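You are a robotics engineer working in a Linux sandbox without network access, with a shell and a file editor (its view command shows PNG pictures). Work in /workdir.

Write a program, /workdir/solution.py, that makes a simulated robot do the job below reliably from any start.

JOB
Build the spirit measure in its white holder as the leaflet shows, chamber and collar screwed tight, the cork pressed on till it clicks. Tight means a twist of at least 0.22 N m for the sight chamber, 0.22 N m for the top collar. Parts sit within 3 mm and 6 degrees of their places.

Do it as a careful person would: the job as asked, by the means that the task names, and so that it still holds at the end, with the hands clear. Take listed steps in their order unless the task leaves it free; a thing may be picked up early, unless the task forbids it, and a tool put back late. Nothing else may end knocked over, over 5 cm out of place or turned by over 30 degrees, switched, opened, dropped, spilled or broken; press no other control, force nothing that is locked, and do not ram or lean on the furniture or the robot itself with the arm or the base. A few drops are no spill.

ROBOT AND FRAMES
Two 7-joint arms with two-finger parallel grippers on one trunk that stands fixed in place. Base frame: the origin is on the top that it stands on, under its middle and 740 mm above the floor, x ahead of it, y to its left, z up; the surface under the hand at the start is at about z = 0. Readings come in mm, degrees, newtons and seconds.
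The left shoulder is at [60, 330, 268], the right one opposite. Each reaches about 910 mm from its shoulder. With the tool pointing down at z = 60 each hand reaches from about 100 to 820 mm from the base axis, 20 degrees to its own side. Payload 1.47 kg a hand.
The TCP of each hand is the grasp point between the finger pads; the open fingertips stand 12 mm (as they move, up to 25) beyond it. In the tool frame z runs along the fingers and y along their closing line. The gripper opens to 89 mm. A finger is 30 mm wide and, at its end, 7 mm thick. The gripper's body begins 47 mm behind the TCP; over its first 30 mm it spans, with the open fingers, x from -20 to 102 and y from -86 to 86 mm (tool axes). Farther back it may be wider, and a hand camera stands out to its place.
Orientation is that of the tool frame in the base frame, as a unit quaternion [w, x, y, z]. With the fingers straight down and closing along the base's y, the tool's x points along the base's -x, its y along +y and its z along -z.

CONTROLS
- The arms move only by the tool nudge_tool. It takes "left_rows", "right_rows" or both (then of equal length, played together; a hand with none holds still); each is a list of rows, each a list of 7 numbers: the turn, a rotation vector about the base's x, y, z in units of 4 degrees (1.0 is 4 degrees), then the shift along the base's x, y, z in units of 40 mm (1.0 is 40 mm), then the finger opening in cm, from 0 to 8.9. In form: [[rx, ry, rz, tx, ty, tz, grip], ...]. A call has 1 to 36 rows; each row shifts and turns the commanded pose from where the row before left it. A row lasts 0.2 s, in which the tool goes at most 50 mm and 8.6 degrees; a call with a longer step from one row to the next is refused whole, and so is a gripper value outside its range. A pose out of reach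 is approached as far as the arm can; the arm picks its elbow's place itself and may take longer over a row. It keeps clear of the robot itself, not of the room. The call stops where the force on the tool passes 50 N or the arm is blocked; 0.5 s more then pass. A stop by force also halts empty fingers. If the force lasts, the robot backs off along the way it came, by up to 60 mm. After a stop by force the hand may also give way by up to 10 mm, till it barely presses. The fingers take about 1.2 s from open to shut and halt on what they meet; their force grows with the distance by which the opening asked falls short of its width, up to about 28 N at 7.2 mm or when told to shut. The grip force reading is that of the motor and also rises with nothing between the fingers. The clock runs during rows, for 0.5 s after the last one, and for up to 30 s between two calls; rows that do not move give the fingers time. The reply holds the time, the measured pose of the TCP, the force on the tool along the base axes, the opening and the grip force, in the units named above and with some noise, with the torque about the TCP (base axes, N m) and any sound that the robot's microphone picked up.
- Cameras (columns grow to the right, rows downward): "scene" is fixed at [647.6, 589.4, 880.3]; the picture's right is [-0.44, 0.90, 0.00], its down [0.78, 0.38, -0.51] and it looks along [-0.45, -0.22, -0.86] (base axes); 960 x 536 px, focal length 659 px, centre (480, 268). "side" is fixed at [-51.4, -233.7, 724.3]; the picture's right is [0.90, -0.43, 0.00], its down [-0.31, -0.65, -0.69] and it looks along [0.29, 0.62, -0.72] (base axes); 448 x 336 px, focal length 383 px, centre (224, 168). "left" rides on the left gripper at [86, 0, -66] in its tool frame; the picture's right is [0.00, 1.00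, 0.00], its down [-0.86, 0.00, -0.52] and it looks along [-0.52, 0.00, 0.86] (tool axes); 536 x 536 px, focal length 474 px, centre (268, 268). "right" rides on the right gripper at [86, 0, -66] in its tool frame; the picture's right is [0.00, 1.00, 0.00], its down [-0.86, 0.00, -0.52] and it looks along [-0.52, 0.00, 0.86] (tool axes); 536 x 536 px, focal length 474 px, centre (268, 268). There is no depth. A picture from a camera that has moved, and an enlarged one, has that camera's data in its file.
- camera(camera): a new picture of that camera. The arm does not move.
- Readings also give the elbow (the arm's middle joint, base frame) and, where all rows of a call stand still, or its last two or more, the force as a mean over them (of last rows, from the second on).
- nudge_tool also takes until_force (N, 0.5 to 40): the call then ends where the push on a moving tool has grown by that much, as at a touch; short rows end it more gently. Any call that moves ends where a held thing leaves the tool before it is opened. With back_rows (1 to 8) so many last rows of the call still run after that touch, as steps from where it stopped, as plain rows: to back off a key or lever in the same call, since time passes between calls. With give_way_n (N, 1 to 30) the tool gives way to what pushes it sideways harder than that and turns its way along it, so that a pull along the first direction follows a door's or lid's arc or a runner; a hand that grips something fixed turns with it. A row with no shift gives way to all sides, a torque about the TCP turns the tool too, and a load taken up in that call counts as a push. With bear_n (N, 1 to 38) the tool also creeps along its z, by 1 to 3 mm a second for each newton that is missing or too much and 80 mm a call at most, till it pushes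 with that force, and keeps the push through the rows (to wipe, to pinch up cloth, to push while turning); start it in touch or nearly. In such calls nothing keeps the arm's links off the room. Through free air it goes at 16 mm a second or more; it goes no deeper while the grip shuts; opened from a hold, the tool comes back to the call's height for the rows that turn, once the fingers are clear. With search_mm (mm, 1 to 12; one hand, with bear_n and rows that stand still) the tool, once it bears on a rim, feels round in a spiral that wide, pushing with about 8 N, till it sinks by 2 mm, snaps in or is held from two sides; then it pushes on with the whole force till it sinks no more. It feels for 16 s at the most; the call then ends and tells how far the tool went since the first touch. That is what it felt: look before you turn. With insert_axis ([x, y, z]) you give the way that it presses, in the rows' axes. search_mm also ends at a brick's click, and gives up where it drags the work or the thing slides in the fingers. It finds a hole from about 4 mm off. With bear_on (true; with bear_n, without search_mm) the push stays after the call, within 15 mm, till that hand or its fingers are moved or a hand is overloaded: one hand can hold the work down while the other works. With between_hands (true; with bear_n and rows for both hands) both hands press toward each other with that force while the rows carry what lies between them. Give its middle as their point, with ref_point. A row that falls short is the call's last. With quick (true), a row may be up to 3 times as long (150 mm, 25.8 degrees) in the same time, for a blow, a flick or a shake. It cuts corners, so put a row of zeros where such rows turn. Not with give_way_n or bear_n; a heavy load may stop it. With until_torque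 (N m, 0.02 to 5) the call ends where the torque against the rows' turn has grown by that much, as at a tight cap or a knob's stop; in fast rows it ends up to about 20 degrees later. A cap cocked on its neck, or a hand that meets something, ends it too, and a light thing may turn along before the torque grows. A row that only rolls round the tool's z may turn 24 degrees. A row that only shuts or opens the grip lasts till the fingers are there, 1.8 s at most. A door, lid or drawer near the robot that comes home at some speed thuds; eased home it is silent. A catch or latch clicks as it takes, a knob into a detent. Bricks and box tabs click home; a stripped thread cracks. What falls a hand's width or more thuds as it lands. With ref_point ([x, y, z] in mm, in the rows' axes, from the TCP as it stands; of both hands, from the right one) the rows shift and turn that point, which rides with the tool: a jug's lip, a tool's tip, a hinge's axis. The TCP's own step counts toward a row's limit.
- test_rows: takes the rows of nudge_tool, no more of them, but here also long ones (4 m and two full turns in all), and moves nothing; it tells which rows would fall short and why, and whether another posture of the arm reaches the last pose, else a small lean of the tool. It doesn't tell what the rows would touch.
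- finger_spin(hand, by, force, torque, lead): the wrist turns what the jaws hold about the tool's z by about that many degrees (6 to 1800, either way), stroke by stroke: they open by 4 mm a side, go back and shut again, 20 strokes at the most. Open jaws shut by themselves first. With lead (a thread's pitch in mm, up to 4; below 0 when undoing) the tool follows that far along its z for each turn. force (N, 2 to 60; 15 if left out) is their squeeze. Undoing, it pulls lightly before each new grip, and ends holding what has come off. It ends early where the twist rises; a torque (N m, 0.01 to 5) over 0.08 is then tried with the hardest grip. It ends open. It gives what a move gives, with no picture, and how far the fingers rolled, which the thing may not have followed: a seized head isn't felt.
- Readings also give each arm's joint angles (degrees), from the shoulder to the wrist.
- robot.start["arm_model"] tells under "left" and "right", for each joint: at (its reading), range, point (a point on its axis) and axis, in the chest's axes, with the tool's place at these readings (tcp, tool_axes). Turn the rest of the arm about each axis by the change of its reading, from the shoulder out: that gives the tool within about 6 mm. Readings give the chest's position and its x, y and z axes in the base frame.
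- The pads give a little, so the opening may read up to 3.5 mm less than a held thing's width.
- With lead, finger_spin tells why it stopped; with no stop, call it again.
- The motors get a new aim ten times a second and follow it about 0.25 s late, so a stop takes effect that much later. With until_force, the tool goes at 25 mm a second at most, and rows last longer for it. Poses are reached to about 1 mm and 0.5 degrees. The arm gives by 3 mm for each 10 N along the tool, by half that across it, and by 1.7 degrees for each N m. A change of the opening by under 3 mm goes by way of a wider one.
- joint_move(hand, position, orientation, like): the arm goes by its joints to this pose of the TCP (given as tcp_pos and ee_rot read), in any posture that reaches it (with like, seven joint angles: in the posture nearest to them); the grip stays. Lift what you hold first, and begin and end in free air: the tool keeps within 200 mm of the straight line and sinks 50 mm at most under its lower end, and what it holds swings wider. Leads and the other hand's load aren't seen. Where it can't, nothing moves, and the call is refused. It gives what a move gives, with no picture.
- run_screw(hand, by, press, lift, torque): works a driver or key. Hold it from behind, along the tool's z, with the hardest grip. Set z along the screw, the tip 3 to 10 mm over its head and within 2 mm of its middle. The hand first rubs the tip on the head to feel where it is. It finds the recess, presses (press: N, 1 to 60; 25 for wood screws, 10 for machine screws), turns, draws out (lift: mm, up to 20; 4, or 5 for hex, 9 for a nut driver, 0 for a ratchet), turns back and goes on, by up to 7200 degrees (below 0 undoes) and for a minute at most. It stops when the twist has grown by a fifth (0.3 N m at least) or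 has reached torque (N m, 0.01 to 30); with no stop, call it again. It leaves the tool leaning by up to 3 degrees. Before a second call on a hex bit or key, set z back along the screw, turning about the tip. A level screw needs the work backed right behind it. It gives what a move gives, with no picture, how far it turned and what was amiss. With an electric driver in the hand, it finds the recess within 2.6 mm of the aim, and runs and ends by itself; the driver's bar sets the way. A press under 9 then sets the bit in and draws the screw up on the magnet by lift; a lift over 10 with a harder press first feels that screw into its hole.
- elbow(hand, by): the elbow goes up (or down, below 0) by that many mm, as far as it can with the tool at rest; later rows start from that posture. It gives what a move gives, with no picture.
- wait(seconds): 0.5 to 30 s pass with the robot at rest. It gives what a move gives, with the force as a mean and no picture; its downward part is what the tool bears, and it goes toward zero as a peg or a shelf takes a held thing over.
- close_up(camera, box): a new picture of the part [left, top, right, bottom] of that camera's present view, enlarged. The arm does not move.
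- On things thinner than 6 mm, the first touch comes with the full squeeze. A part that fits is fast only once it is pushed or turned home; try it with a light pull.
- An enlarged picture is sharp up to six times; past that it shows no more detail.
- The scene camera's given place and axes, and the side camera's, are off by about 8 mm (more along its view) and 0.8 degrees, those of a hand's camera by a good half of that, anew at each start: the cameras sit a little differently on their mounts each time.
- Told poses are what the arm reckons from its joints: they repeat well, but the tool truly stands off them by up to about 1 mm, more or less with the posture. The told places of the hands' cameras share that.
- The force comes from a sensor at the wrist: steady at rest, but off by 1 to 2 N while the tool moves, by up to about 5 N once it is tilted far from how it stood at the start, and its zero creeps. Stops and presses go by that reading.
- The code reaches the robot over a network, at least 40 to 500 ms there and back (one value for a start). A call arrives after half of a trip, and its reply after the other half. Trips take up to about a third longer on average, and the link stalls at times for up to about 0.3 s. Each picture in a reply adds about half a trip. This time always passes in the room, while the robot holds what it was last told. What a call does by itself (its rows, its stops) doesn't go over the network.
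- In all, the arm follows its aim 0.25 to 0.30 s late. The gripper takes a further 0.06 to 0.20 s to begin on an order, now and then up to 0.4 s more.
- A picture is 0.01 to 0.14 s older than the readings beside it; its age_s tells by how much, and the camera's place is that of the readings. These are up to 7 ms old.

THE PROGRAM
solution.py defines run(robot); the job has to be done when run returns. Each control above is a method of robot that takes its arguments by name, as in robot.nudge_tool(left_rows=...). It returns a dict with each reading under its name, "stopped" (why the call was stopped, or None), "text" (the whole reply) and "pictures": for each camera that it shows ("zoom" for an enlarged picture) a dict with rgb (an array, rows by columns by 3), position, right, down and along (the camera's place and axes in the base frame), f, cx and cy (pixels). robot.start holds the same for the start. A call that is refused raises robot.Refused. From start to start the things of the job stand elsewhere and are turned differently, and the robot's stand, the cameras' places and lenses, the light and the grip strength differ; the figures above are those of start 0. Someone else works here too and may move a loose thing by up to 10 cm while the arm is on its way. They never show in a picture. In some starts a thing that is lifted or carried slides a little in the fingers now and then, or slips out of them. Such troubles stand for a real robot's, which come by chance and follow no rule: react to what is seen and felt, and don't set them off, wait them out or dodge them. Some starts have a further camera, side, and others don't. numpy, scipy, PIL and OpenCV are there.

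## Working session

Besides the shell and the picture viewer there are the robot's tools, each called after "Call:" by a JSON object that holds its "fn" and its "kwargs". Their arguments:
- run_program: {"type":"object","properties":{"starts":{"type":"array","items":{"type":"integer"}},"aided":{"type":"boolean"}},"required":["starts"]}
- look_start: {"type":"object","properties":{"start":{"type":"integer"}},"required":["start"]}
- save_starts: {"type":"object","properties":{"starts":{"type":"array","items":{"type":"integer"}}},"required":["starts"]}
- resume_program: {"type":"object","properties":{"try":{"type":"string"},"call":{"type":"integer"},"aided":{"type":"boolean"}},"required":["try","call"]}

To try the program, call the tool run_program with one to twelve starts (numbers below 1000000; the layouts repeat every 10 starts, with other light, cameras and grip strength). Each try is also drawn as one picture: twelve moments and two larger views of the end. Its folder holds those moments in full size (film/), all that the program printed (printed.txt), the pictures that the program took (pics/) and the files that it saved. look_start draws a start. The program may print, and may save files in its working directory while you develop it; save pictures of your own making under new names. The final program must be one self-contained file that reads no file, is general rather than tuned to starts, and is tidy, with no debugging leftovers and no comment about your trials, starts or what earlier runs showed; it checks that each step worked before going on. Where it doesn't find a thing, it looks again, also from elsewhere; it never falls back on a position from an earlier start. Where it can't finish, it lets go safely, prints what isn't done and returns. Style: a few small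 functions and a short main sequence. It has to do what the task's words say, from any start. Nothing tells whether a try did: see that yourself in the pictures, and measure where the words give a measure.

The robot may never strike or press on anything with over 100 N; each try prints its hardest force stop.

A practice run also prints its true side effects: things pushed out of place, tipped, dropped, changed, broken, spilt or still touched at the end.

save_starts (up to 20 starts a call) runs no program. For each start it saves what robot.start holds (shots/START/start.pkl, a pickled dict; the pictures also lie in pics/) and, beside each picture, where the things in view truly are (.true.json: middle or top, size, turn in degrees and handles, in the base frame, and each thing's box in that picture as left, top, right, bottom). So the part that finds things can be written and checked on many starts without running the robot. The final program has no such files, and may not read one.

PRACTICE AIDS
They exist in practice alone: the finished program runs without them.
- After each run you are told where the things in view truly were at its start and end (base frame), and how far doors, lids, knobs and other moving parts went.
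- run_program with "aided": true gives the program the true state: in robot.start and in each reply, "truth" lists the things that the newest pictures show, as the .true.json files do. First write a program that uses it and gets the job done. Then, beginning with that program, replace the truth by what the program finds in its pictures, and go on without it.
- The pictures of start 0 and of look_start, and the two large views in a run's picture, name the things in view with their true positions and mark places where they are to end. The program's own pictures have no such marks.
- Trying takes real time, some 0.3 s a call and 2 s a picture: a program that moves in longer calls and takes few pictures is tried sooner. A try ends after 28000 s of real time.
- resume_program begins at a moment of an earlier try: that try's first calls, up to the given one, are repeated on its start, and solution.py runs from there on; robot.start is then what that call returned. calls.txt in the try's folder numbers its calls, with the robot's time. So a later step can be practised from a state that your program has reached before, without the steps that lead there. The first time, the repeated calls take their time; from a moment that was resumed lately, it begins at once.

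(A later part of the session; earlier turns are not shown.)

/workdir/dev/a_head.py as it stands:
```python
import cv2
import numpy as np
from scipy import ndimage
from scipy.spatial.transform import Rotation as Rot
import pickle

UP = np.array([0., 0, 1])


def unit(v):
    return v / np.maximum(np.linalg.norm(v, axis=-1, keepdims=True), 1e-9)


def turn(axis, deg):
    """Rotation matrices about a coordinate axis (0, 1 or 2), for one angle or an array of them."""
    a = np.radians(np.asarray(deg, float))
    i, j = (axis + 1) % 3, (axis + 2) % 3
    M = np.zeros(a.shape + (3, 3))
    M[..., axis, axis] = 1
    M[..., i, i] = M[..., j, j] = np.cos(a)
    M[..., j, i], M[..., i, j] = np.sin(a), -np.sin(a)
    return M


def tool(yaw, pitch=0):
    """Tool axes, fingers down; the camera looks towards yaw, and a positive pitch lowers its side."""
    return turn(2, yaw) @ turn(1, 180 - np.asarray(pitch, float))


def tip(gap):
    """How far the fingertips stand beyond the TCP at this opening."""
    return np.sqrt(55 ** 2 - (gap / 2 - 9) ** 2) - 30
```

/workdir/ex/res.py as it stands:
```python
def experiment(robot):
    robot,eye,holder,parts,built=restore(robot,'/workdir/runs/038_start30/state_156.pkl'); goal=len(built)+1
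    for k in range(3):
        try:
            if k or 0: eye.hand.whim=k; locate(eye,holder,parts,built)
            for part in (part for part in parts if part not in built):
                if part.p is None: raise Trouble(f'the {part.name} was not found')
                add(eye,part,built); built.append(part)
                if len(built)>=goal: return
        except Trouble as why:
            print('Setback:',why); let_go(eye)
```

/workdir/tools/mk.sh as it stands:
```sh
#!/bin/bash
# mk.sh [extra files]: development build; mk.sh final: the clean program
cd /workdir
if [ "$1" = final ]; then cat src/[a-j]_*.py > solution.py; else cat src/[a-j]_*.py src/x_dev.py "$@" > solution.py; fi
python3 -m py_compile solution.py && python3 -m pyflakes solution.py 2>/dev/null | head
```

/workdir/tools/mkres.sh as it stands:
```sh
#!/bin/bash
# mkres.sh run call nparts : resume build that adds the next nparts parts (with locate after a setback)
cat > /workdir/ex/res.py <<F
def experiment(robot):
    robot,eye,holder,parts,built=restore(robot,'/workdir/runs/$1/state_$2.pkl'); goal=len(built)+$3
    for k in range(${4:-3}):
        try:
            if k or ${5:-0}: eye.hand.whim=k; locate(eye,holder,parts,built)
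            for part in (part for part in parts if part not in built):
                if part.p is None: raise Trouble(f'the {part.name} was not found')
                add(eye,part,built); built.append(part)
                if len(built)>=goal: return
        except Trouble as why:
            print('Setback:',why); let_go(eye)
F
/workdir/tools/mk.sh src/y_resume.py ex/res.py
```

```bash
cd /workdir; cat src/j_build.py
```

```text
# ---------------------------------------------------------------- building

def seat_pose(part):
    """Where a part belongs, given where its base stands."""
    base = part.base
    R = base.R if base.base is None else upright(base) @ base.R
    return base.world(UP * (part.seat - base.seat)), R


def mouth_of(part):
    """Where a part first meets its base."""
    return part.base.world(UP * part.base.shape.height)


def sits(part, beside=2.5, above=1.8, tilt=5):
    """Whether a part is so near its seat."""
    off = part.p - seat_pose(part)[0]
    return norm(off[:2]) < beside and -min(beside, above, 4) < off[2] < above and lean(part.R) < tilt


def perches(part):
    """The poses in which a part may sit on the measure: home, just set on, or a ring hanging askew."""
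    p, R = seat_pose(part)
    askew = [(mouth_of(part) + Q @ [off, 0, -6.5], Q @ turn(1, tilt))
             for Q, (off, tilt) in product(turn(2, np.arange(0, 360, 45)), [(0, 25), (4, 41)])]
    return [(p, R), (p + 9 * UP, R)] + (askew if part.shape.height < 12 else [])


def seen_on_measure(eye, part, views):
    """Finds how a part sits on the measure; if it is not there, its place is unknown."""
    others = eye.hand.room.known(part)
    match = best_fit(part, perches(part), views, others, freedom(part, 2, 4, 8))
    pale = part.fixing == 'rubber' and max(view.redness(part, others) for view in views) < .45
    if match < SURE or pale or not sits(part, 15, 45, 60):
        part.p = None
    return part.p is not None


def measure(eye, part):
    """Checks how a part has come to sit on the measure; from further sides if one picture leaves doubt."""
    part.p, part.R = seat_pose(part)[0] + UP * 9 * (part.loose and part.fixing == 'thread'), upright(part) @ part.R
    view, pose = eye.close(part.middle, part.shape.size + 30), (part.p, part.R)
    match = best_fit(part, [pose], [view], eye.hand.room.known(part), freedom(part, .8, 1.5, 2))
    if match < SURE or not sits(part, 2.5, 11, 2):
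        part.p, part.R = pose
        if not seen_on_measure(eye, part, look_round(eye, part, (200, 200))):
            raise Trouble(f'the {part.name} is not seen on the measure')


def sight_base(eye, part, view, built):
    """Fits what the part goes onto, along with what is fast on that."""
    base, loose = part.base, [thing for thing in built if thing.name in ('spring', 'plunger')]
    group = [base] if base in loose or not built else [thing for thing in built if thing not in loose]
    poses = [(thing.p, thing.R) for thing in group]
    if fit(group, [view], [.8, .8, .3, .3, .3, .5], eye.hand.room.known(*group)) < LIKELY - .07:
        raise Trouble(f'the {base.name} is not as it was left')
    for thing, (p, _) in zip(group, poses):
        thing.p = np.r_[thing.p[:2], thing.seat]


def line_up(eye, part, built, height):
    """Brings the held part just over this height above its base, by a picture that shows both."""
    hand = eye.hand
    for look in (True, False):
        yaw = 0 if built else heading(part.base.R[:, 0]) - heading(part.R[:, 0])
        hand.glide(*onto(hand, np.r_[mouth_of(part)[:2], height + (8 if look else 4)], yaw), pace=4, until_force=4)
        if look:
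            view = eye.close((part.middle + mouth_of(part)) / 2, part.shape.size + 28 + part.p[2] - mouth_of(part)[2])
            check_grip(eye, part, view)
            sight_base(eye, part, view, built)


def ease_down(eye, part):
    """Lowers a seal over its spigot. Where its rim catches it tips, and is then shifted towards its high side."""
    hand, mouth = eye.hand, mouth_of(part)
    for z in (mouth[2] - 3, mouth[2] - 5.5, part.seat + 6):
        hand.glide(*onto(hand, np.r_[mouth[:2], z]), pace=1)
        try:
            check_grip(eye, part)
        except Trouble:
            return
        if lean(part.R) > 3:
            mouth = mouth - unit(part.R[:, 2] * [1, 1, 0]) * min(lean(part.R) / 10, .8)


def insert(eye, part, built):
    """Lowers a rigid part till it rests in or on its base."""
    for _ in range(3):
        line_up(eye, part, built, mouth_of(part)[2])
        lower(eye.hand, part.seat - 2, 9 if part.fixing == 'click' else 4)
        mouth = mouth_of(part)[2]
        if part.p[2] < (mouth - 1.5 if part.fixing == 'thread' else (mouth + part.seat) / 2):
            return
    raise Trouble(f'the {part.name} does not go onto the {part.base.name}')


def put_on(eye, part, built):
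    """Carries the held part to the measure, sets it on and lets it go."""
    hand, top = eye.hand, max(thing.top for thing in [part.base, *built])
    yaws = range(0, 360, 15) if built else [heading(part.base.R[:, 0]) - heading(part.R[:, 0])]
    room = hand.clearance([onto(hand, seat_pose(part)[0], yaw) for yaw in yaws], part, part.base, *built)
    costs = np.where(room > 0, 8 * short(room, 14), np.inf)
    hand.go([onto(hand, np.r_[part.base.p[:2], top + 8], yaw) for yaw in yaws], costs, 22, part)
    check_grip(eye, part)
    hand.heard = ''
    if part.hold.aside:
        line_up(eye, part, built, top - 3)
    elif part.fixing == 'rubber':
        line_up(eye, part, built, mouth_of(part)[2])
        ease_down(eye, part)
    else:
        insert(eye, part, built)
    release(hand)


def screw(eye, part):
    """Turns a part that has been set on till it is tight; one that went tight short of its seat is first undone."""
    hand, part.hold, part.R = eye.hand, part.holds[0], upright(part) @ part.R
    hand.jaws(part.hold.opening)
    poses = [grasp(part, tool(yaw)) for yaw in range(0, 360, 30)]
    if not hand.glide(*poses[hand.go(poses, rise=60, target=part)], pace=4, until_force=5):
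        raise Trouble(f'something is in the way of the fingers at the {part.name}')
    if not part.loose:
        hand.call('finger_spin', hand=hand.side, by=-1080, force=25, torque=2 * TIGHT, lead=-3)
    for _ in range(4):
        stop = hand.call('finger_spin', hand=hand.side, by=1260, force=15, torque=TIGHT, lead=3)['stopped'] or ''
        hand.aim, hand.grip, part.loose = (hand.p, hand.R), hand.gap, 'rose to the torque' not in stop
        if stop:
            break
    rise(hand)


def press(eye, part):
    """Pushes a part home with the fingertips, one of them on its highest side."""
    hand = eye.hand
    hand.jaws(2 * part.shape.outline[:, 0].min() + (.4 if part.fixing == 'rubber' else -6))
    home = seat_pose(part)[0] + UP * (part.shape.height + tip(hand.gap))
    yaws = heading(part.R[:, 2]) + np.arange(90, 450, 180 if lean(part.R) > 4 else 30)
    hand.go([(home + UP * 34, tool(yaw)) for yaw in yaws], rise=30, target=part)
    hand.glide(home + UP * (part.top - part.seat - part.shape.height + 4), pace=4, until_force=4)
    hand.glide(home - UP * 5, pace=1, until_force=14)
    rise(hand)


def add(eye, part, built):
    """Brings one part home from wherever it is, step by step as the pictures show it."""
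    for _ in range(9):
        if sits(part) and not part.loose:
            return
        if part.fixing == 'thread' and sits(part, 3, 11, 6):
            screw(eye, part)
        elif part.fixing in ('rubber', 'click') and sits(part, 3, 11, 12):
            press(eye, part)
        elif take(eye, part, built):
            put_on(eye, part, built)
        else:
            set_down(eye)
            continue
        if part.fixing == 'click' and 'snap' in eye.hand.heard:
            part.loose = False
        measure(eye, part)
    raise Trouble(f'the {part.name} does not go home')


def review(eye, part, built):
    """After a setback, sees whether the part has got onto the measure and the loose ones on top are still there."""
    pose, (part.p, part.R) = (part.p, part.R), seat_pose(part)
    views = look_round(eye, part, (260, 260), 70)
    if not seen_on_measure(eye, part, views) and pose[0] is not None and pose[0][2] < 40:
        part.p, part.R = pose
    for thing in built[::-1]:
        covered = any(cap.base is thing or cap.fixing == 'thread' and cap.seat >= thing.seat - 6 for cap in built)
        if not covered and not (seen_on_measure(eye, thing, views) and sits(thing, 4, 5, 12)):
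            built.remove(thing)


def locate(eye, holder, parts, built):
    """Looks the table over, and finds the holder and the parts that are not built in."""
    room, due = eye.hand.room, next(part for part in parts if part not in built)
    eye.hand.jaws(89)
    survey = Survey(overviews(eye), eye.hand.arm.shoulder)
    eye.misses += 1
    room.chart(survey.bare | survey.mat)
    if holder.p is None:
        find_holder(eye, holder, survey)
    else:
        review(eye, due, built)
    survey.learn(holder, *built)
    plainest_first = sorted(parts, key=lambda part: -abs(part.tint[1]) - part.shape.size / 1000)
    for part in (part for part in plainest_first if part not in built):
        if part.p is None or part.floor < 40:
            find_part(eye, part, survey, part is not due)
        if part.p is not None:
            survey.learn(part)
    room.bare, eye.misses = survey.bare, eye.misses * any(part.p is None for part in parts)
    room.chart(survey.bare | survey.mat)


def build(eye, holder, parts, built):
    """Finds what is still to be built in, looking twice if something is missing, and adds it part by part."""
    locate(eye, holder, parts, built)
    if eye.misses:
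        locate(eye, holder, parts, built)
    for part in (part for part in parts if part not in built):
        if part.p is None:
            raise Trouble(f'the {part.name} was not found')
        add(eye, part, built)
        built.append(part)


def let_go(eye):
    """Puts down whatever the hand still holds, on a free spot or else right there, and lifts the hand clear."""
    hand, part = eye.hand, eye.hand.held
    with suppress(*SETBACKS):
        rise(hand, 40)
        if part:
            if hand.gap < hand.grip + 1.5:
                check_grip(eye, part)
            set_down(eye)
    if hand.held:
        with suppress(*SETBACKS):
            if hand.gap > hand.grip + 1.5:
                lower(hand, -10, 3)
                release(hand)
        hand.held, part.p, part.squash[1] = None, None, 1


def park(hand):
    """Takes the idle arm out of the other's way."""
    with suppress(Trouble):
        hand.go([(np.array([330., -520, 400]), tool(yaw)) for yaw in (90, 120, 150, 180)])


def run(robot):
    holder, built = make_holder(), []
    parts = make_parts(holder)
    room = Room([holder, *parts])
    park(Hand(robot, 'right', room))
    eye = Eye(Hand(robot, 'left', room))
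    for attempt in range(ATTEMPTS):
        eye.hand.whim = attempt
        try:
            build(eye, holder, parts, built)
        except SETBACKS as why:
            print('Setback:', why)
        let_go(eye)
        if len(built) == len(parts):
            return
        if eye.misses > 7:
            break
    print('Not done:', ', '.join(part.name for part in parts if part not in built))
```

```bash
cd /workdir; cat src/i_grip.py; cat src/e_hand.py
```

```text
# ---------------------------------------------------------------- taking and putting

PITCHES = 0, 10, 20, 30, 44, 75, 90, 103, 116, 130, -10, -20, -30, -44, -58, -75, -90, -103, -116, -130


def grasp(part, R):
    """The pose for gripping a part with the tool axes R, as far down on it as its hold and its support allow."""
    hold, axis = part.hold, part.R[:, 2]
    z, slope = tip(hold.width), R[:, 0] @ unit(UP + axis * part.standing)
    corners = np.array([[11, 0, z - 4], [-11, 0, z - 4]]) @ R.T
    p = part.p - R @ [9 * hold.edge * np.clip(-3 * slope, -1, 1), hold.aside, z - 10]
    start = hold.low if part.standing else max(0, (hold.low + hold.high) / 2 - 20) + hold.slide
    p = p + axis * (hold.width / 2 if hold.ends else start + 5.5 - ((p + corners - part.p) @ axis).min())
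    return p + UP * max(0, max(part.floor + min(hold.low, 0) + 5.5, 4.3) - (p + corners)[:, 2].min()), R


def grips(part):
    """Tool axes that can take a part, with the angles at which they meet its axis."""
    if part.hold.ends:
        return [(tool(heading(part.R[:, 2]) + yaw, pitch), 90) for yaw, pitch in product((90, 270), range(-60, 61, 15))]
    yaws = heading(part.R[:, 2]) * (lean(part.R) > 1) + np.arange(0, 360, 15)
    pitches = [pitch for pitch in PITCHES if abs(pitch) >= 20 or not part.hold.aside]
    ways = [(upright(part).T @ tool(yaw, pitch), pitch) for yaw, pitch in product(yaws, pitches)]
    return [(R, pitch) for R, pitch in ways if abs(R[2, 1]) < .2 and lean(R) > 118]


def check_grip(eye, part, view=None):
    """Measures how the part sits in the fingers."""
    hand, view = eye.hand, view or eye.close(part.middle, part.shape.size + 16)
    if part.fixing == 'rubber' and not part.hold.aside:
        axis = part.R[:, 2]
        across = unit(np.cross(hand.R[:, 1], axis))
        part.R, part.squash[1] = np.c_[across, np.cross(axis, across), axis], hand.gap / 38.9
    elif hand.gap < hand.grip + 1:
        raise Trouble(f'the {part.name} is not in the fingers')
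    pose, tried = (part.p, part.R), []
    for spread in ([1.2, .4, 1.5, .5, 3, 0], [4, .5, 6, 1, 14, 0]):
        part.p, part.R = pose
        fit([part], [view], spread, axes=hand.R)
        tried.append((fit([part], [view], freedom(part, .3, .3, .5), axes=part.R), part.p, part.R))
        if tried[0][0] > SURE:
            break
    match, part.p, part.R = max(tried, key=lambda entry: entry[0])
    if match < LIKELY:
        part.p, part.R = pose
        raise Trouble(f'the {part.name} is not seen in the fingers')


def over(part, p, R):
    """The pose on the way into a grasp from which the camera takes a last look."""
    return p + retreat(R) / retreat(R)[2] * (part.top + 28 - p[2]), R


def holds_for(part):
    """The holds that suit a part as it is, then makeshift ones that only fetch it; each snag puts the first last."""
    holds, height = [hold for hold in part.holds if hold.low > -2 or part.floor > STUB - 2], part.shape.height
    if height > 20 and part.standing:
        holds.append(replace(holds[0], low=max(0, holds[0].low - 15), edge=-1))
    elif height > 20 and lean(part.R) < 135:
        holds += [replace(holds[0], slide=slide) for slide in (12, -12)]
        holds += [replace(holds[0], width=height, edge=edge, ends=True) for edge in (1, -1)]
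    return np.roll(holds, -part.snags)


def approach(eye, part, margin):
    """Chooses a hold and goes over the part; gives the tool's axes and their angle to the part's, if there is a way."""
    hand = eye.hand
    for hold in holds_for(part):
        part.hold = hold
        hand.jaws(hold.opening)
        ways = grips(part)
        poses = [grasp(part, R) for R, _ in ways]
        costs = eye.blocked(part, [over(part, *pose) for pose in poses])
        pitches = np.abs([pitch for _, pitch in ways])
        costs += pitches / (3 if hold.squeeze < 2 else 10) + 9 * (pitches > 30) + 9 * (pitches > 60)
        if not part.base.base:
            Q = part.base.R @ part.R.T
            costs += [hand.arm.effort(part.base.p + Q @ (p - part.p) + 20 * UP, Q @ R) for p, R in poses]
        with suppress(NoWay):
            return ways[hand.go(poses, costs, 85, part, margin)]


def pick(eye, part, R):
    """Takes a last look at a part from over it, and grips and lifts it with the tool axes R."""
    hand = eye.hand
    hand.glide(*over(part, *grasp(part, R)), 5, until_force=5)
    view = eye.close(part.middle, part.shape.size + 18)
    if fit([part], [view], [1.5, 1.5, .4, 0, 0, 2], hand.room.known(part)) < LIKELY:
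        raise Trouble(f'the {part.name} is no longer where it was')
    p, _ = grasp(part, R)
    hand.glide(over(part, p, R)[0] - 4 * retreat(R), R)
    if not hand.glide(p, R, 3, until_force=4) and norm(hand.p - p) > 3:
        part.snags += 1
        raise Trouble(f'something is in the way of the fingers at the {part.name}')
    hand.jaws(part.hold.width - part.hold.squeeze)
    off = (part.world(UP * part.shape.height / 2) - hand.p) @ R[:, 1]
    part.p, part.snags, hand.held = part.p + R[:, 1] * (part.hold.aside - off), 0, part
    hand.glide(hand.aim[0] + UP * (14 if part.floor < 30 else 60), pace=4)
    rise(hand, 70 if part.floor < 45 else 20)
    check_grip(eye, part)


def take(eye, part, built):
    """Takes up a part or, if it is hemmed in, a loose neighbour; tells whether the part can be built in as held.

    As a last resort the fingers feel their way in where the chart promises no room.
    """
    def distance(thing):
        return norm(thing.middle - part.middle)
    near = [thing for thing in eye.hand.room.known(*built) if thing.base and distance(thing) < 130]
    for thing, margin in [*product(sorted(near, key=distance), [1]), (part, -9)]:
        way = approach(eye, thing, margin)
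        if way:
            ready = thing is part and part.standing and abs(way[1]) <= 30 and part.hold.edge > 0
            pick(eye, thing, way[0])
            return ready
    raise Trouble(f'the {part.name} cannot be reached')


def onto(hand, foot, yaw=0):
    """The tool pose that has the held part upright with its foot there, turned by yaw."""
    Q = turn(2, yaw) @ upright(hand.held)
    return foot + Q @ (hand.p - hand.held.p), Q @ hand.R


def lower(hand, z, force=4):
    """Lowers the held part till it is down at the height z or meets something."""
    for slack, pace in ((14, 4), (0, 1)):
        drop = hand.held.floor - z - slack
        if drop > 1 and not hand.glide(hand.aim[0] - UP * drop, pace=pace, until_force=force):
            break


def rise(hand, by=75):
    hand.glide(hand.aim[0] + retreat(hand.R) * by, pace=15)


def release(hand):
    """Opens the fingers and draws them off the part."""
    part, hand.held = hand.held, None
    part.squash[1] = 1
    hand.jaws(part.hold.opening)
    rise(hand)


def free_spot(hand):
    """A bare place on the table: with room around it, easy to reach, and away from the edge where the robot stands."""
    taken = np.any([~hand.room.bare] + [footprint(thing, 4) for thing in hand.room.known(hand.held)], 0)
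    reach = norm(CELLS - hand.arm.shoulder * [1, 1, 0], axis=2)
    faults = [80 - distance_to(taken), np.abs(reach - 310) - 60, 220 - norm(CELLS, axis=2), .3 * (140 - CELLS[..., 0])]
    cost = np.maximum(faults, 0).sum(0) + norm(CELLS - hand.held.p, axis=2) / 40
    return CELLS[np.unravel_index(cost.argmin(), cost.shape)]


def resting(hand, spot, Q):
    """The tool pose that has the held part, turned by Q, resting with its middle over the spot."""
    part = hand.held
    lowest = ((part.world(part.shape.rims) - hand.p) @ Q[2]).min()
    return spot - np.r_[Q[:2] @ (part.middle - hand.p), lowest], Q @ hand.R


def set_down(eye):
    """Puts the held part on a free spot: upright if the grip allows, else lying so that the next grip will."""
    hand, part, spot = eye.hand, eye.hand.held, free_spot(eye.hand)
    yaws, Q, costs = np.arange(0, 360, 15), upright(part), 0
    standing = lean(Q @ hand.R) > 116 and part.hold.slide >= 0
    if not standing:
        laid = turn(1, 90) @ turn(2, np.array([90, 270]) - heading(Q @ hand.R[:, 1])) @ Q
        Q = turn(2, -heading(part.R[:, 2])) if part.hold.ends else max(laid, key=lambda Q: lean(Q @ hand.R))
        later = [(spot + turn(2, yaw) @ [16, 0, 28], tool(yaw, -46)) for yaw in yaws]
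        costs = 12 * short(hand.clearance(later, part), 14) + [hand.arm.effort(*pose) for pose in later]
    hand.go([resting(hand, spot, turn(2, yaw) @ Q) for yaw in yaws], costs, 50, part)
    with suppress(Trouble):
        check_grip(eye, part)
    hand.glide(*resting(hand, spot + UP * 24, upright(part) if standing else np.eye(3)), pace=8, until_force=3)
    lower(hand, -10, 3)
    release(hand)
    part.p = part.p - UP * part.floor



class Hand:
    """One arm's moves. While the hand holds a part, that part's pose follows the tool."""

    def __init__(self, robot, side, room):
        self.robot, self.side, self.room, self.arm = robot, side, room, Arm(robot.start, side)
        self.held, self.grip, self.heard, self.whim = None, 89., '', 0
        self.note(robot.start)
        self.aim = self.p, self.R

    def stands(self, p, R):
        if self.held:
            self.held.p, self.held.R = p + R @ self.R.T @ (self.held.p - self.p), R @ self.R.T @ self.held.R
        self.p, self.R = p, R

    def note(self, reply):
        def reading(name):
            return np.array(reply[f'{self.side}_{name}'], float)
        self.stands(reading('tcp_pos'), Rot.from_quat(np.roll(reading('ee_rot'), -1)).as_matrix())
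        self.q, self.gap = reading('joint angles'), float(reading('finger_gap'))
        self.heard += str(reply.get('heard') or '')
        return reply

    def call(self, control, **args):
        try:
            return self.note(getattr(self.robot, control)(**args))
        except self.robot.Refused as why:
            raise NoWay(f'the arm would not go: {why}')

    def rows(self, p, R, pace):
        shift, roll = p - self.aim[0], Rot.from_matrix(R @ self.aim[1].T).as_rotvec(degrees=True)
        n = int(np.clip(np.ceil(max(norm(shift) / pace, norm(roll) / 6)), 1, 36))
        return {self.side + '_rows': [[*(roll / n / 4).tolist(), *(shift / n / 40).tolist(), self.grip / 10]] * n}

    def glide(self, p, R=None, pace=25., **options):
        """Moves in a straight line by pace mm a row; tells whether it got there without a stop."""
        R = self.aim[1] if R is None else R
        reply = self.call('nudge_tool', **self.rows(p, R, pace), **options)
        arrived = not reply['stopped'] and norm(self.p - p) < 4
        self.aim = (p, R) if arrived else (self.p, self.R)
        return arrived

    def verdict(self, p, R):
        """What the robot says of a straight move to this pose."""
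        return self.robot.test_rows(**self.rows(p, R, 25))['text']

    def jaws(self, opening):
        if opening != self.grip:
            self.grip = float(np.clip(opening, 0, 89))
            self.glide(self.aim[0])

    def spare(self, q):
        """The least distance from the room of the forearm, the gripper and what it holds, for each posture."""
        _, elbow, wrist, p, R = self.arm.frames(q)
        S = gripper(self.gap)
        if self.held:
            rims = (self.held.world(self.held.shape.rims) - self.p) @ self.R
            S = np.vstack([S, np.pad(rims[::len(rims) // 60 + 1], ((0, 0), (0, 1)))])
        links = np.stack([wrist, (2 * wrist + elbow) / 3, (wrist + 2 * elbow) / 3, elbow], 1)
        P = np.concatenate([p[:, None] + S[:, :3] @ R.transpose(0, 2, 1), links], 1)
        gaps = np.minimum(self.room.gap(P, self.held), P[..., 2] - 65) - np.r_[S[:, 3], 70, 55, 60, 70]
        return np.minimum(gaps.min(1), self.arm.own_gap(q) + 25)

    def raised(self, q, by):
        p, R = self.arm.frames(q)[3:]
        high = self.arm.postures(p + by * retreat(R), R)
        high = high[np.abs(high - q).max(1) < 60]
        return high[np.argmin(self.arm.strain(high) + np.abs(high - q).sum(1) / 30)] if by and len(high) else q

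    def route(self, goal):
        """Postures to pass on the way to goal: no higher than the room demands, and over the open middle if need be."""
        middle = np.r_[np.clip((self.q[0] + goal[0]) / 2, -50, 25), -15, 0, 110, 0, 85, (self.q[6] + goal[6]) / 2]
        for detour, (a, b) in product(([], [middle]), sorted(product((0, 40, 90, 150, 230), repeat=2), key=sum)):
            stops = [self.raised(self.q, a), *detour, self.raised(goal, b)]
            if all(self.spare(np.linspace(*leg, 40)).min() > 14 for leg in zip(stops, stops[1:])):
                return stops[not a:] + [goal] * (b > 0)
        raise NoWay('no clear way for the arm')

    def travel(self, goal, p, R):
        """Goes by the joints to the tool pose p, R in the posture goal."""
        for stop in self.route(goal):
            legs = int(np.max(np.abs(stop - self.q) / [50, 40, 50, 40, 50, 50, 120])) + 1
            for q in np.linspace(self.q, stop, legs + 1)[1:]:
                pose = (p, R) if np.allclose(q, goal) else self.arm.frames(q)[3:]
                reply = self.call('joint_move', hand=self.side, position=pose[0].tolist(), like=q.tolist(),
                                  orientation=np.roll(Rot.from_matrix(pose[1]).as_quat(), 1).tolist())
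                self.aim = (self.p, self.R) if reply['stopped'] else pose
                if reply['stopped']:
                    raise Trouble(f"the arm was stopped: {reply['stopped']}")

    def clearance(self, poses, *but):
        """The gripper's least distance from the room in each tool pose; only the fingertips may come near the table."""
        S = gripper(self.gap)
        P = np.array([p + S[:, :3] @ R.T for p, R in poses])
        return (np.minimum(self.room.gap(P, *but), P[..., 2] + 10 * (S[:, 3] < 8)) - S[:, 3]).min(1)

    def rank(self, poses, costs, rise, target, margin):
        """Sorts tool poses by cost, room and ease; gives each one's index and a posture rise mm before it."""
        way_in = [(p + k * rise * retreat(R), R) for p, R in poses for k in (0, .12, .3, .6, 1)]
        room, ranked = self.clearance(way_in, target).reshape(-1, 5).min(1), []
        for i in np.flatnonzero((room > margin) & np.isfinite(costs)):
            p, R = poses[i]
            low, high = self.arm.postures(p, R), self.arm.postures(p + rise * retreat(R), R)
            low, high = (q[self.arm.own_gap(q) > 0] for q in (low, high))
            if len(low) and len(high):
                cost = (self.arm.strain(low) + np.abs(high[:, None] - low).sum(2) / 80).min(1)
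                cost += self.arm.strain(high) + np.abs(high - self.q).sum(1) / 400 + costs[i] + 8 * short(room[i], 14)
                ranked.append((cost.min(), i, high[cost.argmin()]))
        return [entry[1:] for entry in sorted(ranked, key=lambda entry: entry[0])]

    def go(self, poses, costs=0, rise=0., target=None, margin=1):
        """Travels to rise mm above the best of these tool poses that the arm can enter; gives its index.

        The hand's whim varies the choice, so that a step that has failed is not repeated just as it was.
        """
        costs, near = costs + np.random.default_rng(self.whim).random(len(poses)) * min(self.whim, 3), False
        for i, q in self.rank(poses, costs, rise, target, margin)[:25]:
            p, R = poses[i]
            if near and 'no clear posture' in self.verdict(p, R):
                continue
            try:
                self.travel(q, p + rise * retreat(R), R)
            except NoWay:
                continue
            near = True
            if not rise or 'short' not in self.verdict(p + 6 * R[:, 2], R):
                return i
        raise NoWay('the arm cannot get there')
```

```bash
cd /workdir; cat src/a_head.py src/b_shapes.py src/d_room.py
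```

```text
"""Builds the spirit measure in its holder with the left arm and its hand camera. Lengths in mm, angles in degrees."""
from contextlib import suppress
from dataclasses import dataclass, field, replace
from itertools import product

import cv2
import numpy as np
from scipy import ndimage
from scipy.spatial import cKDTree
from scipy.spatial.transform import Rotation as Rot

UP = np.array([0., 0, 1])
PLATE, BOARD, STUB = 6, 10, 18  # heights of the holder's plate or the mat, the drying board, and its stubs or blocks
MAST = 85  # the radius of the robot's mast at its foot
TIGHT = .3  # N m
SURE, LIKELY = .5, .37  # shares of a thing's edges that a picture has to show
ATTEMPTS = 20
norm = np.linalg.norm


class Trouble(Exception):
    """A step did not go as it should."""


class NoWay(Trouble):
    """The arm cannot get to a pose."""


SETBACKS = Trouble, ValueError  # the latter where a picture or a plan leaves nothing to compute with


def unit(v):
    return v / np.maximum(norm(v, axis=-1, keepdims=True), 1e-9)


def turn(axis, deg):
    """Rotation matrices about a coordinate axis (0, 1 or 2), for one angle or an array of them."""
    a = np.radians(np.asarray(deg, float))
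    i, j = (axis + 1) % 3, (axis + 2) % 3
    M = np.zeros(a.shape + (3, 3))
    M[..., axis, axis] = 1
    M[..., i, i] = M[..., j, j] = np.cos(a)
    M[..., j, i], M[..., i, j] = np.sin(a), -np.sin(a)
    return M


def spin(vector):
    return Rot.from_rotvec(vector, degrees=True).as_matrix()


def heading(v):
    return np.degrees(np.arctan2(v[1], v[0]))


def lean(R):
    """The angle between a frame's z and the vertical."""
    return np.degrees(np.arccos(np.clip(R[..., 2, 2], -1, 1)))


def grid(*axes):
    return np.stack(np.meshgrid(*axes, indexing='ij'), -1).reshape(-1, len(axes)).astype(float)


def short(have, want):
    """A cost that grows from 0 to 1 as a margin shrinks from what is wanted to nothing."""
    return np.maximum(0, 1 - have / want) ** 2


# ---------------------------------------------------------------- the things of the job

class Shape:
    """A solid made of an outline of (radius, height) turned about z, and of boxes between two corners.

    Bands are painted circles, sheer is how much of the ground's colour shows in it from afar, and rolls are turns
    about z in which it looks much the same.
    """

    def __init__(self, outline=(), boxes=(), bands=(), sheer=.08, rolls=(0,)):
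        self.outline, self.boxes = np.reshape(outline, (-1, 2)), np.sort(np.reshape(boxes, (-1, 2, 3)), 1)
        self.circles, self.sheer, self.rolls = np.vstack([self.outline, np.reshape(bands, (-1, 2))]), sheer, rolls
        self.section = np.zeros((300, 100), np.uint8)
        if len(outline):
            cv2.fillPoly(self.section, [np.round((self.outline + [0, 2]) * 4).astype(np.int32)], 1)
            self.section = cv2.erode(self.section, np.ones((3, 3)))
        self.rims = Shape.edges(self, np.array([300., 0, 0]), 2)[0]
        P = grid(*(np.arange(a + .6, b, 2.1) for a, b in zip(self.rims.min(0), self.rims.max(0))))
        self.cloud = np.random.default_rng(0).permutation(P[Shape.inside(self, P)])
        self.middle, self.height = self.cloud.mean(0) * UP, self.rims[:, 2].max()
        self.size = 2 * norm(self.rims - self.middle, axis=1).max()

    def inside(self, P):
        r, z = np.minimum(np.hypot(P[..., 0], P[..., 1]) * 4 + .5, 99), np.clip(P[..., 2] * 4 + 8.5, 0, 299)
        hit = self.section[z.astype(int), r.astype(int)] > 0
        for low, high in self.boxes:
            hit |= np.all((P > low + .2) & (P < high - .2), -1)
        return hit

    def edges(self, eye, pace):
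        """Points on the rims, creases and side contours as seen from eye, and the edges' directions there."""
        P, T, lines = [], [], []
        for r, z in self.circles[self.circles[:, 0] > 0]:
            ring = turn(2, np.linspace(0, 360, int(6.3 * r / pace) + 3, endpoint=False))
            P.append(r * ring[..., 0] + z * UP)
            T.append(ring[..., 1])
        for (r, z), (r2, z2) in zip(self.outline[:-1], self.outline[1:]):
            if z2 - z > 2.5 and r > 0:
                aside = np.degrees(np.arccos(np.clip((r + (r2 - r) / (z2 - z) * (eye[2] - z)) / norm(eye[:2]), -1, 1)))
                sides = turn(2, heading(eye) + aside * np.array([1, -1]))[..., 0]
                lines += [(r * u + z * UP, r2 * u + z2 * UP) for u in sides]
        for box, axis, i, j in product(self.boxes, range(3), (0, 1), (0, 1)):
            lines += [[box[np.roll([k, i, j], axis), [0, 1, 2]] for k in (0, 1)]] * (2 if len(self.outline) else 1)
        for a, b in lines:
            n = int(norm(b - a) / pace) + 1
            P.append(a + (np.arange(n)[:, None] + .5) / n * (b - a))
            T.append(np.tile(unit(b - a), (n, 1)))
        return np.vstack(P), np.vstack(T)


class Coil(Shape):
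    """A spring of round wire with flat end turns."""

    def __init__(self, radius, wire, turns, height):
        self.radius, self.wire = radius, wire
        self.turns, self.rise = (0, .6, turns - .6, turns), (wire, wire, height - wire, height - wire)
        inner, outer = radius - wire, radius + wire
        super().__init__([(inner, 0), (outer, 0), (outer, height), (inner, height)], (), (), .3, range(0, 360, 60))

    def inside(self, P):
        t = np.arctan2(P[..., 1:2], P[..., :1]) / (2 * np.pi) + np.arange(self.turns[-1] + 1)
        above = np.abs(P[..., 2:] - np.interp(t, self.turns, self.rise, -9, -9)).min(-1)
        return np.hypot(norm(P[..., :2], axis=-1) - self.radius, above) < self.wire - .1

    def edges(self, eye, pace):
        """The wire's contours, set closer on the end turns, which alone tell one turn from the next."""
        step, last = pace / (6.3 * self.radius), self.turns[-1] - 1
        t = np.r_[0:1:step / 2, 1:last:step * 1.5, last:last + 1:step / 2]
        P = self.radius * turn(2, 360 * t)[..., 0] + np.interp(t, self.turns, self.rise)[:, None] * UP
        T = unit(np.gradient(P, axis=0))
        side = self.wire * unit(np.cross(T, eye - P))
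        return np.vstack([P + side, P - side]), np.vstack([T, T])


@dataclass
class Hold:
    """A way to grip a part: across this width, between two heights on it, and so far aside of its axis.

    A leaning tool has the part near its fingers' lower edge or, to reach farther, near their upper edge (-1).
    On a part that lies close to something the fingers can slide along its axis, or take it by its ends instead.
    """

    width: float
    low: float
    high: float
    squeeze: float = 8
    aside: float = 0
    edge: int = 1
    slide: float = 0
    ends: bool = False

    @property
    def opening(self):
        return self.width + (5.5 if self.aside else 15)


@dataclass(eq=False)
class Thing:
    """A shape with its foot at p and the axes R, and what the job needs to know of it."""

    name: str
    shape: Shape
    tint: tuple = ()  # mean lightness, redness and greenness against the table's, and the spread of the lightness
    rests: tuple = ()  # the tilts and rolls in which it can lie, besides upright
    holds: tuple = (Hold(0, 0, 0),)
    seat: float = 0  # the height of its foot when built in
    base: 'Thing' = None  # what it goes onto or into
    fixing: str = ''
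    p: np.ndarray = None
    R: np.ndarray = field(default_factory=lambda: np.eye(3))
    squash: np.ndarray = field(default_factory=lambda: np.ones(3))

    def __post_init__(self):
        self.hold, self.snags, self.loose = self.holds[0], 0, self.fixing in ('thread', 'click')

    def world(self, P):
        return P * self.squash @ self.R.T + self.p

    def local(self, P):
        return (P - self.p) @ self.R / self.squash

    @property
    def middle(self):
        return self.world(self.shape.middle)

    @property
    def standing(self):
        return lean(self.R) < 55

    @property
    def floor(self):
        return self.world(self.shape.rims)[:, 2].min()

    @property
    def top(self):
        return self.world(self.shape.rims)[:, 2].max()


def washer(outer, inner, height, bevel):
    return Shape([(inner + bevel, 0), (outer - .4, 0), (outer, .4), (outer, height - .4), (outer - .4, height),
                  (inner + bevel, height), (inner, height - bevel), (inner, bevel)])


def make_holder():
    half = [[(5.1, 13, 6), (29.8, 33.8, 18.9)], [(-29.8, 13, 6), (-5.1, 33.8, 18.9)],
            [(13.1, 5.1, 6), (29.8, 13, 18.9)], [(-11.5, 49.5, 0), (11.5, 71.7, 3.2)]]
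    whole = [[(-39.5, -49.5, 0), (39.5, 49.5, 6)], [(-29.8, -13, 6), (-13.1, 13, 18.9)]]
    boxes = np.vstack([whole, half, np.multiply(half, [1, -1, 1])])
    return Thing('holder', Shape(boxes=boxes, rolls=(0, 180)), (.15, .13, 0, .15))


def make_parts(holder):
    """The parts in the leaflet's order."""
    shape = Shape([(0, 0), (11, 0), (12, 1), (12, 14), (10.8, 14), (10.8, 27), (19, 30), (19, 40), (14.4, 40),
                   (14.4, 58.4), (12.8, 60), (9.8, 60), (8.6, 58.8), (8.6, 45), (0, 45)],
                  [[(-3.2, -38.8, 0), (3.2, 38.8, 7.2)], [(0, -3.2, 0), (31.8, 3.2, 7.2)]], rolls=(0, 90, 180, 270))
    rests = [(76, 180), (103, 40), (103, -40), (109, 0), (116, 90), (116, -90)]
    body = Thing('valve body', shape, (-.2, .09, -.02, .28), rests, [Hold(28.8, 40, 60)], 6, holder)

    shape = Coil(6.5, 1, 6.85, 26)
    spring = Thing('spring', shape, (-.41, .07, -.01, .27), [(90, 0)], [Hold(15, 15, 26, 4)], 52, body)

    shape = Shape([(0, 0), (3, 0), (4, 1.2), (4, 20), (9, 20), (9, 31.2), (2.9, 33), (2.9, 48.5), (1.8, 50), (0, 50)])
    plunger = Thing('plunger', shape, (-.02, .16, 0, .15), [(90, 0)], [Hold(18, 20, 31, 4)], 58, spring)

    shape = Shape([(15.1, 0), (19.1, 0), (19.1, 50), (14.4, 50), (14.4, 66.4), (12.8, 68), (10.5, 68), (10.5, 46),
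                   (15.1, 46)], bands=[(19.2, 2), (19.2, 3.6), (19.2, 45), (19.2, 46.6)], sheer=.5)
    rests = [(90, 0), (180, 0)]
    chamber = Thing('sight chamber', shape, (-.19, .07, .01, .15), rests, [Hold(38.2, 28, 50)], 52, body, 'thread')

    shape, holds = washer(19.6, 15.05, 6, .8), [Hold(39.2, -7.3, 6, 1.4), Hold(4.5, -1, 6, 4.5, 17.3)]
    lower_seal = Thing('lower seal', shape, (-.56, 1, -.31, .14), [(20, 0)], holds, 46, body, 'rubber')
    upper_seal = Thing('upper seal', shape, lower_seal.tint, lower_seal.rests, holds, 102, chamber, 'rubber')

    shape = Shape([(15.5, 0), (20, 0), (20, 19), (19, 20), (7, 20), (7, 52), (5.5, 54), (0, 54), (0, 16), (15.5, 16)])
    rests, holds = [(90, 0), (112, 0)], [Hold(40, 1.5, 19), Hold(14, 35, 54, edge=-1)]
    collar = Thing('top collar', shape, (-.82, .1, -.01, .2), rests, holds, 108, chamber, 'thread')

    shape = washer(22, 7.6, 11, 1)
    ring = Thing('size ring', shape, (-.28, -.6, .03, .18), [(20, 0)], [Hold(44, 0, 11, 6)], 128, collar)

    shape, rests = Shape([(7.5, 0), (13, 0), (10.85, 26), (7.5, 26)]), [(95, 0), (180, 0)]
    cork = Thing('cork', shape, (-.47, .44, .02, .31), rests, [Hold(25.3, 1.5, 26)], 139.4, collar, 'click')
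    return [body, spring, plunger, lower_seal, chamber, upper_seal, collar, ring, cork]

CELLS = grid(np.arange(-200, 760, 2), np.arange(-400, 1000, 2), [0]).reshape(480, 700, 3)


def cell(P):
    """Where the places P lie in a chart of the table."""
    return tuple(np.clip(np.round((P[..., k] - CELLS[0, 0, k]) / 2), 0, CELLS.shape[k] - 1).astype(int) for k in (0, 1))


def distance_to(chart):
    return 2 * ndimage.distance_transform_edt(~chart) if chart.any() else np.full(chart.shape, 999.)


def broad(chart, width):
    """The patches of a chart that are at least so wide."""
    return chart & (distance_to(distance_to(~chart) > width / 2) < .72 * width)


def footprint(thing, margin):
    chart = np.zeros(CELLS.shape[:2], bool)
    chart[cell(thing.world(thing.shape.cloud))] = True
    return ndimage.binary_fill_holes(distance_to(chart) <= margin)


class Room:
    """What the arms must keep clear of: the known things, the robot's mast, and whatever is not seen to be flat.

    The unknown is taken to rise like a steep hill from its edge, up to the leaflet's height. Something broad may be
    such a leaflet: it rises from its front edge only, and is given a wide berth at its sides.
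    """

    def __init__(self, things):
        self.things, self.bare = things, np.zeros(CELLS.shape[:2], bool)
        self.chart(self.bare)

    def known(self, *but):
        return [thing for thing in self.things if thing not in but and thing.p is not None]

    def chart(self, flat):
        for thing in self.known():
            flat = flat | footprint(thing, 10 + 3 * np.clip(thing.floor, 0, 8))
        tall = np.cumsum(broad(~flat & (np.cumsum(flat, 0) > 0), 176), 0) > 0
        behind = ndimage.maximum_filter1d(2.6 * np.cumsum(tall, 0), 71, 1)
        self.inland = np.maximum(distance_to(flat), behind) - distance_to(~flat | (behind > 0))

    def gap(self, P, *but):
        """About how far the points P are from anything but the table and the things named."""
        z = P[..., 2]
        gap = np.maximum((z - 1.4 * self.inland[cell(P)]) / 1.72, z - 275)
        gap = np.minimum(gap, np.maximum(norm(P[..., :2], axis=-1) - np.where(z < 130, MAST, 35), z - 900))
        clouds = [thing.world(thing.shape.cloud) for thing in self.known(*but)]
        if clouds:
            tree = cKDTree(np.vstack(clouds), balanced_tree=False)
            gap = np.minimum(gap, tree.query(P, eps=.1, distance_upper_bound=110)[0] - 1.5)
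        return gap
```

```bash
cd /workdir; tools/mkres.sh 057_start212 193 1 5; cat src/x_dev.py src/y_resume.py
```

```text
# ---- development only
import pickle, time, sys, traceback
np.set_printoptions(precision=1,suppress=True,linewidth=250)
_f=open('log.txt','w'); _T0=time.time(); DEV=dict(all={},n=0,calls=0,truth=[],t=0,fits=[],depth=0,eye=None)
def log(*a): print(*a,file=_f,flush=True)
NAMES={'valve body':'valve body','spring':'valve spring','plunger':'plunger','lower seal':'chamber seal','upper seal':'chamber seal','sight chamber':'sight chamber','top collar':'top collar','size ring':'size ring','cork':'bottle cork'}
class Spy:
    def __init__(s,r): s._r=r; s.start=r.start; s.Refused=r.Refused
    def __getattr__(s,k):
        def f(**a):
            DEV['calls']+=1
            try: r=getattr(s._r,k)(**a)
            except s._r.Refused as e: log('    REFUSED',k,np.round(a.get('like',0)),e); raise
            if r.get('truth') and r.get('pictures'):
                DEV['truth']=r['truth']
                for x in r['truth']: DEV['all'][x['name'],tuple(np.round(np.array(x['centre'])/15)) if 'seal' in x['name'] and 'centre' in x else 0]=x
            if k=='test_rows' and 'short' in r['text']: log('    test_rows',r['text'][:200])
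            if 'left_tcp_pos' in r and k!='test_rows':
                DEV['t']=r['t']; h=a.get('hand') or ('right' if 'right_rows' in a else 'left'); R=Rot.from_quat(np.roll(r[h+'_ee_rot'],-1)).as_matrix()
                log(f"    #{DEV['calls']} {r['t']:.0f}s {k[:5]} {a.get('until_force','')} p={np.array(r[h+'_tcp_pos'])} lean={180-lean(R):.0f} yaw={heading(-R[:,0]):.0f} gap={r[h+'_finger_gap']} g={r[h+'_gripper_force']} F={np.array(r[h+'_contact_force'])}",('q=%s'%np.round(r[h+'_joint angles']).astype(int)+(' OFF %s'%np.round(a['like']) if np.abs(np.subtract(a['like'],r[h+'_joint angles'])).max()>20 else '') if k=='joint_move' else ''),(r['stopped'] or '')[:90],r.get('heard') or '',r.get('fingers rolled') or '')
            return r
        return f
def draw(view,things,others,tag):
    im=(255*(view.rgb/255.)**.75).astype(np.uint8).copy()
    try: P,N=view.outline(things,others,1.2)
    except Exception: P=np.zeros((0,3))
    for q in view.project(P): cv2.circle(im,tuple(np.round(q*16).astype(int)),12,(0,255,0),-1,cv2.LINE_AA,4)
    im=im[::-1,::-1,::-1].copy(); cv2.putText(im,tag,(3,28),0,.5,(0,255,255),1)
    DEV['n']+=1; cv2.imwrite(f"v{DEV['n']:03d}.jpg",im,[1,80])
def tell(tag,m,things,views,others,p0):
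    t=things[0]; tr=[x for x in DEV['truth'] if x['name']==NAMES.get(t.name)]; s=''
    if tr:
        c=t.world((t.shape.rims.max(0)+t.shape.rims.min(0))/2); x=min(tr,key=lambda x:norm(c-x['centre'])); s=f"ERR={c-x['centre']} tilt={x['tilt']}"
    log(f"  FIT {tag} {t.name} v{DEV['n']+1} m={m:.2f} p={t.p} d={t.p-p0} lean={lean(t.R):.1f} yaw={heading(t.R[:,0]):.0f}",s)
    for v in views[:4]: draw(v,things,others,f'{tag} {t.name} {m:.2f}')
_fit=fit
def fit(things,views,spread,others=(),*a,**k):
    p0=things[0].p.copy(); m=_fit(things,views,spread,others,*a,**k); who=sys._getframe(1).f_code.co_name
    if who=='best_fit': DEV['fits'].append(round(m,2))
    elif who!='check_grip' or spread[0]<1: tell(who,m,things,views,others,p0)
    return m
_best=best_fit
def best_fit(thing,poses,views,others,*a,**k):
    DEV['fits']=[]; m=_best(thing,poses,views,others,*a,**k); tell(sys._getframe(1).f_code.co_name+str(DEV['fits']).replace(' ',''),m,[thing],views,others,poses[0][0])
    if thing.name=='holder': log('  MOUNT',np.round(views[0].mount*100)); pickle.dump([dict(rgb=v.rgb,f=v.f,centre=v.centre,axes=v.axes,at=v.at,mount=v.mount,fing=[(f.shape.boxes,f.R,f.p) for f in v.fingers]) for v in views]+[(thing.p,thing.R),DEV['truth']],open('cal.pkl','wb'))
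    return m
_red=View.redness
def redness(s,t,o): r=_red(s,t,o); log(f'  RED {r:.2f}'); return r
View.redness=redness
_search=Survey.search
def search(s,thing):
    r=_search(s,thing); log('  SEARCH',thing.name,[(round(float(p[1]),2),*p[0][:2].astype(int).tolist(),int(lean(p[2][0][1]))) for p in r[:4]]); return r
Survey.search=search
def traced(name):
    f=globals()[name]
    def g(*a,**k):
        part=next((x.name for x in a if isinstance(x,Thing)),'')
        log(f"{name.upper()} {part} call {DEV['calls']} t={DEV['t']:.0f} real={time.time()-_T0:.0f}")
        if name=='locate': DEV['all']={}
        if name in('add','locate'):
            e=a[0]; pickle.dump(dict(things=[(t.p,t.R) for t in e.hand.room.things],inland=np.float16(e.hand.room.inland),bare=e.hand.room.bare,grip=e.hand.grip,aim=e.hand.aim,mount=e.mount,built=[t.name for t in (a[2] if name=='add' else a[3])],loose=[t.loose for t in e.hand.room.things],whim=e.hand.whim,start={k:v for k,v in e.hand.robot.start.items() if k in('arm_model','pictures','chest position')}),open(f"state_{DEV['calls']}.pkl",'wb'))
        try: r=f(*a,**k)
        except Trouble as e: log(f'  TROUBLE in {name}: {e}'); raise
        except Exception: log(traceback.format_exc()); raise
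        if name=='locate': room=a[0].hand.room; cv2.imwrite(f"chart_{DEV['calls']}.png",np.clip(128-room.inland*4,0,255).astype(np.uint8)[::-1,::-1])
        return r
    globals()[name]=g
for _n in 'locate add take pick set_down put_on press screw let_go review'.split(): traced(_n)
_ov=overviews
def overviews(eye):
    T={}; views=_ov(eye)
    pickle.dump(dict(views=[vdict(v) for v,_ in views],truth=list(DEV['all'].values()),holder=(eye.hand.room.things[0].p,eye.hand.room.things[0].R)),open(f"survey_{DEV['calls']}.pkl",'wb')); return views
def vdict(v): return dict(rgb=v.rgb,f=v.f,centre=v.centre,axes=v.axes,at=v.at,mount=v.mount.copy(),fing=[(f.shape.boxes,f.R,f.p) for f in v.fingers])
_cg=check_grip
def check_grip(eye,part,view=None):
    p,R=part.p,part.R; _cg(eye,part,view); a=np.degrees(np.arccos(min(1,R[:,2]@part.R[:,2]))); d=(part.middle-p-R@part.shape.middle)@eye.hand.R
    if norm(d)>2 or a>4: log('  SLID',part.name,d,round(a,1))
_vw=Eye.view
def _view(s,pic):
    p=s.hand.p; v=_vw(s,pic); d=(s.hand.p-p)@s.hand.R
    if norm(d)>.8: log('  JUMP',d)
    return v
Eye.view=_view
_lw=lower
def lower(hand,z,force=4):
    part=hand.held; a=part.p-mouth_of(part); _lw(hand,z,force)
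    if norm(a[:2])<9: log('  LOWER',part.name,a[:2],(part.p-mouth_of(part))[:2],round(part.p[2]-part.seat,1))
_run=run
def run(robot):
    try: _run(Spy(robot))
    except Exception: log(traceback.format_exc()); raise
    import resource; log(f"END t={DEV['t']:.0f} real={time.time()-_T0:.0f} calls={DEV['calls']} mem={resource.getrusage(0).ru_maxrss//1000}"); print(f"t={DEV['t']:.0f} real={time.time()-_T0:.0f} calls={DEV['calls']}")

def restore(robot,path):
    st=pickle.load(open(path,'rb')); robot=Spy(robot); robot.start={**robot.start,**st['start']}
    holder=make_holder(); parts=make_parts(holder); room=Room([holder,*parts])
    for t,(p,R) in zip(room.things,st['things']): t.p,t.R=p,R
    for t,l in zip(room.things,st.get('loose',[])): t.loose=l
    room.inland=np.float64(st['inland']); room.bare=st['bare']
    hand=Hand(robot,'left',room); hand.grip=st['grip']; hand.aim=st['aim']; eye=Eye(hand); eye.mount[:]=st['mount']
    return robot,eye,holder,parts,parts[:st['built']] if isinstance(st['built'],int) else [p for p in parts if p.name in st['built']]
def truth(eye,name):
    r=eye.hand.robot.camera(camera='left'); log('  TRUTH',[(np.round(x['centre'],1).tolist(),x.get('tilt')) for x in r.get('truth',[]) if x['name']==name])
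def run(robot):
    try: experiment(robot)
    except Exception: log(traceback.format_exc())
    log(f"END t={DEV['t']:.0f} real={time.time()-_T0:.0f} calls={DEV['calls']}")
```

Call:
{"fn": "resume_program", "kwargs": {"try": "057_start212", "call": 193, "aided": true}}

```text
start 212: the program ran to its end; ended at 489 s after 67 calls; force stops 0; side effects: none; picture: runs/058_start212/film.png
truly, at the start (base frame, mm): valve body middle [369.0, 421.0, 30.0], turned 53.0 degrees; valve spring middle [417.0, 565.0, 13.0], turned 12.0 degrees; plunger middle [209.0, 464.0, 25.0], turned 100.0 degrees; chamber seal middle [235.0, 632.0, 21.0], turned -1.0 degrees; chamber seal middle [234.0, 552.0, 21.0], turned -1.0 degrees; size ring middle [151.0, 455.0, 6.0], turned 135.0 degrees; sight chamber middle [395.0, 173.0, 34.0], turned 94.0 degrees; top collar middle [252.0, 317.0, 27.0], turned 144.0 degrees; bottle cork middle [232.0, 257.0, 13.0], turned -166.0 degrees; shaker leaflet middle [559.0, -180.0, 133.0], turned -90.0 degrees; shaker mat middle [255.0, 35.0, 3.0], turned -90.0 degrees; measure leaflet middle [572.0, 340.0, 133.0], turned -87.0 degrees; linen organiser middle [152.0, 910.0, 18.0], turned -180.0 degrees; small shaker middle [250.0, -153.0, 68.0], turned -90.0 degrees; drying board middle [274.0, 591.0, 16.0], turned -91.0 degrees; divider middle [380.0, 745.0, 34.0], turned 180.0 degrees
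truly, at the end (base frame, mm): valve body middle [312.0, 400.0, 36.0], turned -90.0 degrees; valve spring middle [306.0, 400.0, 65.0], turned 57.0 degrees; plunger middle [306.0, 400.0, 83.0], turned 87.0 degrees; chamber seal middle [235.0, 632.0, 21.0], turned -1.0 degrees; chamber seal middle [234.0, 552.0, 21.0], turned -1.0 degrees; size ring middle [151.0, 455.0, 6.0], turned 135.0 degrees; sight chamber middle [395.0, 173.0, 34.0], turned 94.0 degrees; top collar middle [252.0, 317.0, 27.0], turned 144.0 degrees; bottle cork middle [232.0, 257.0, 13.0], turned -166.0 degrees; drying board middle [274.0, 591.0, 16.0], turned -91.0 degrees; measure leaflet middle [572.0, 340.0, 133.0], turned -87.0 degrees; grip block middle [335.0, -380.0, 61.0], turned -90.0 degrees; mixing ball middle [335.0, -458.0, 26.0], turned 0.0 degrees; divider middle [380.0, 745.0, 34.0], turned 180.0 degrees; divider rest middle [380.0, 745.0, 10.0], turned 180.0 degrees; shaker mat middle [255.0, 35.0, 3.0], turned -90.0 degrees
```

```bash
cd /workdir; cat runs/058_start212/printed.txt; grep -E "^[A-Z]|TROUBLE" runs/058_start212/log.txt | head -40; tools/mkres.sh 057_start213 185 1 6
```

```text
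ADD plunger call 0 t=0 real=221
TAKE plunger call 0 t=0 real=221
PICK plunger call 4 t=396 real=225
SET_DOWN  call 12 t=407 real=233
TAKE plunger call 22 t=422 real=246
PICK plunger call 27 t=431 real=251
SET_DOWN  call 35 t=442 real=260
TAKE plunger call 46 t=460 real=273
PICK plunger call 48 t=462 real=276
PUT_ON plunger call 56 t=474 real=282
END t=488 real=293 calls=67
```

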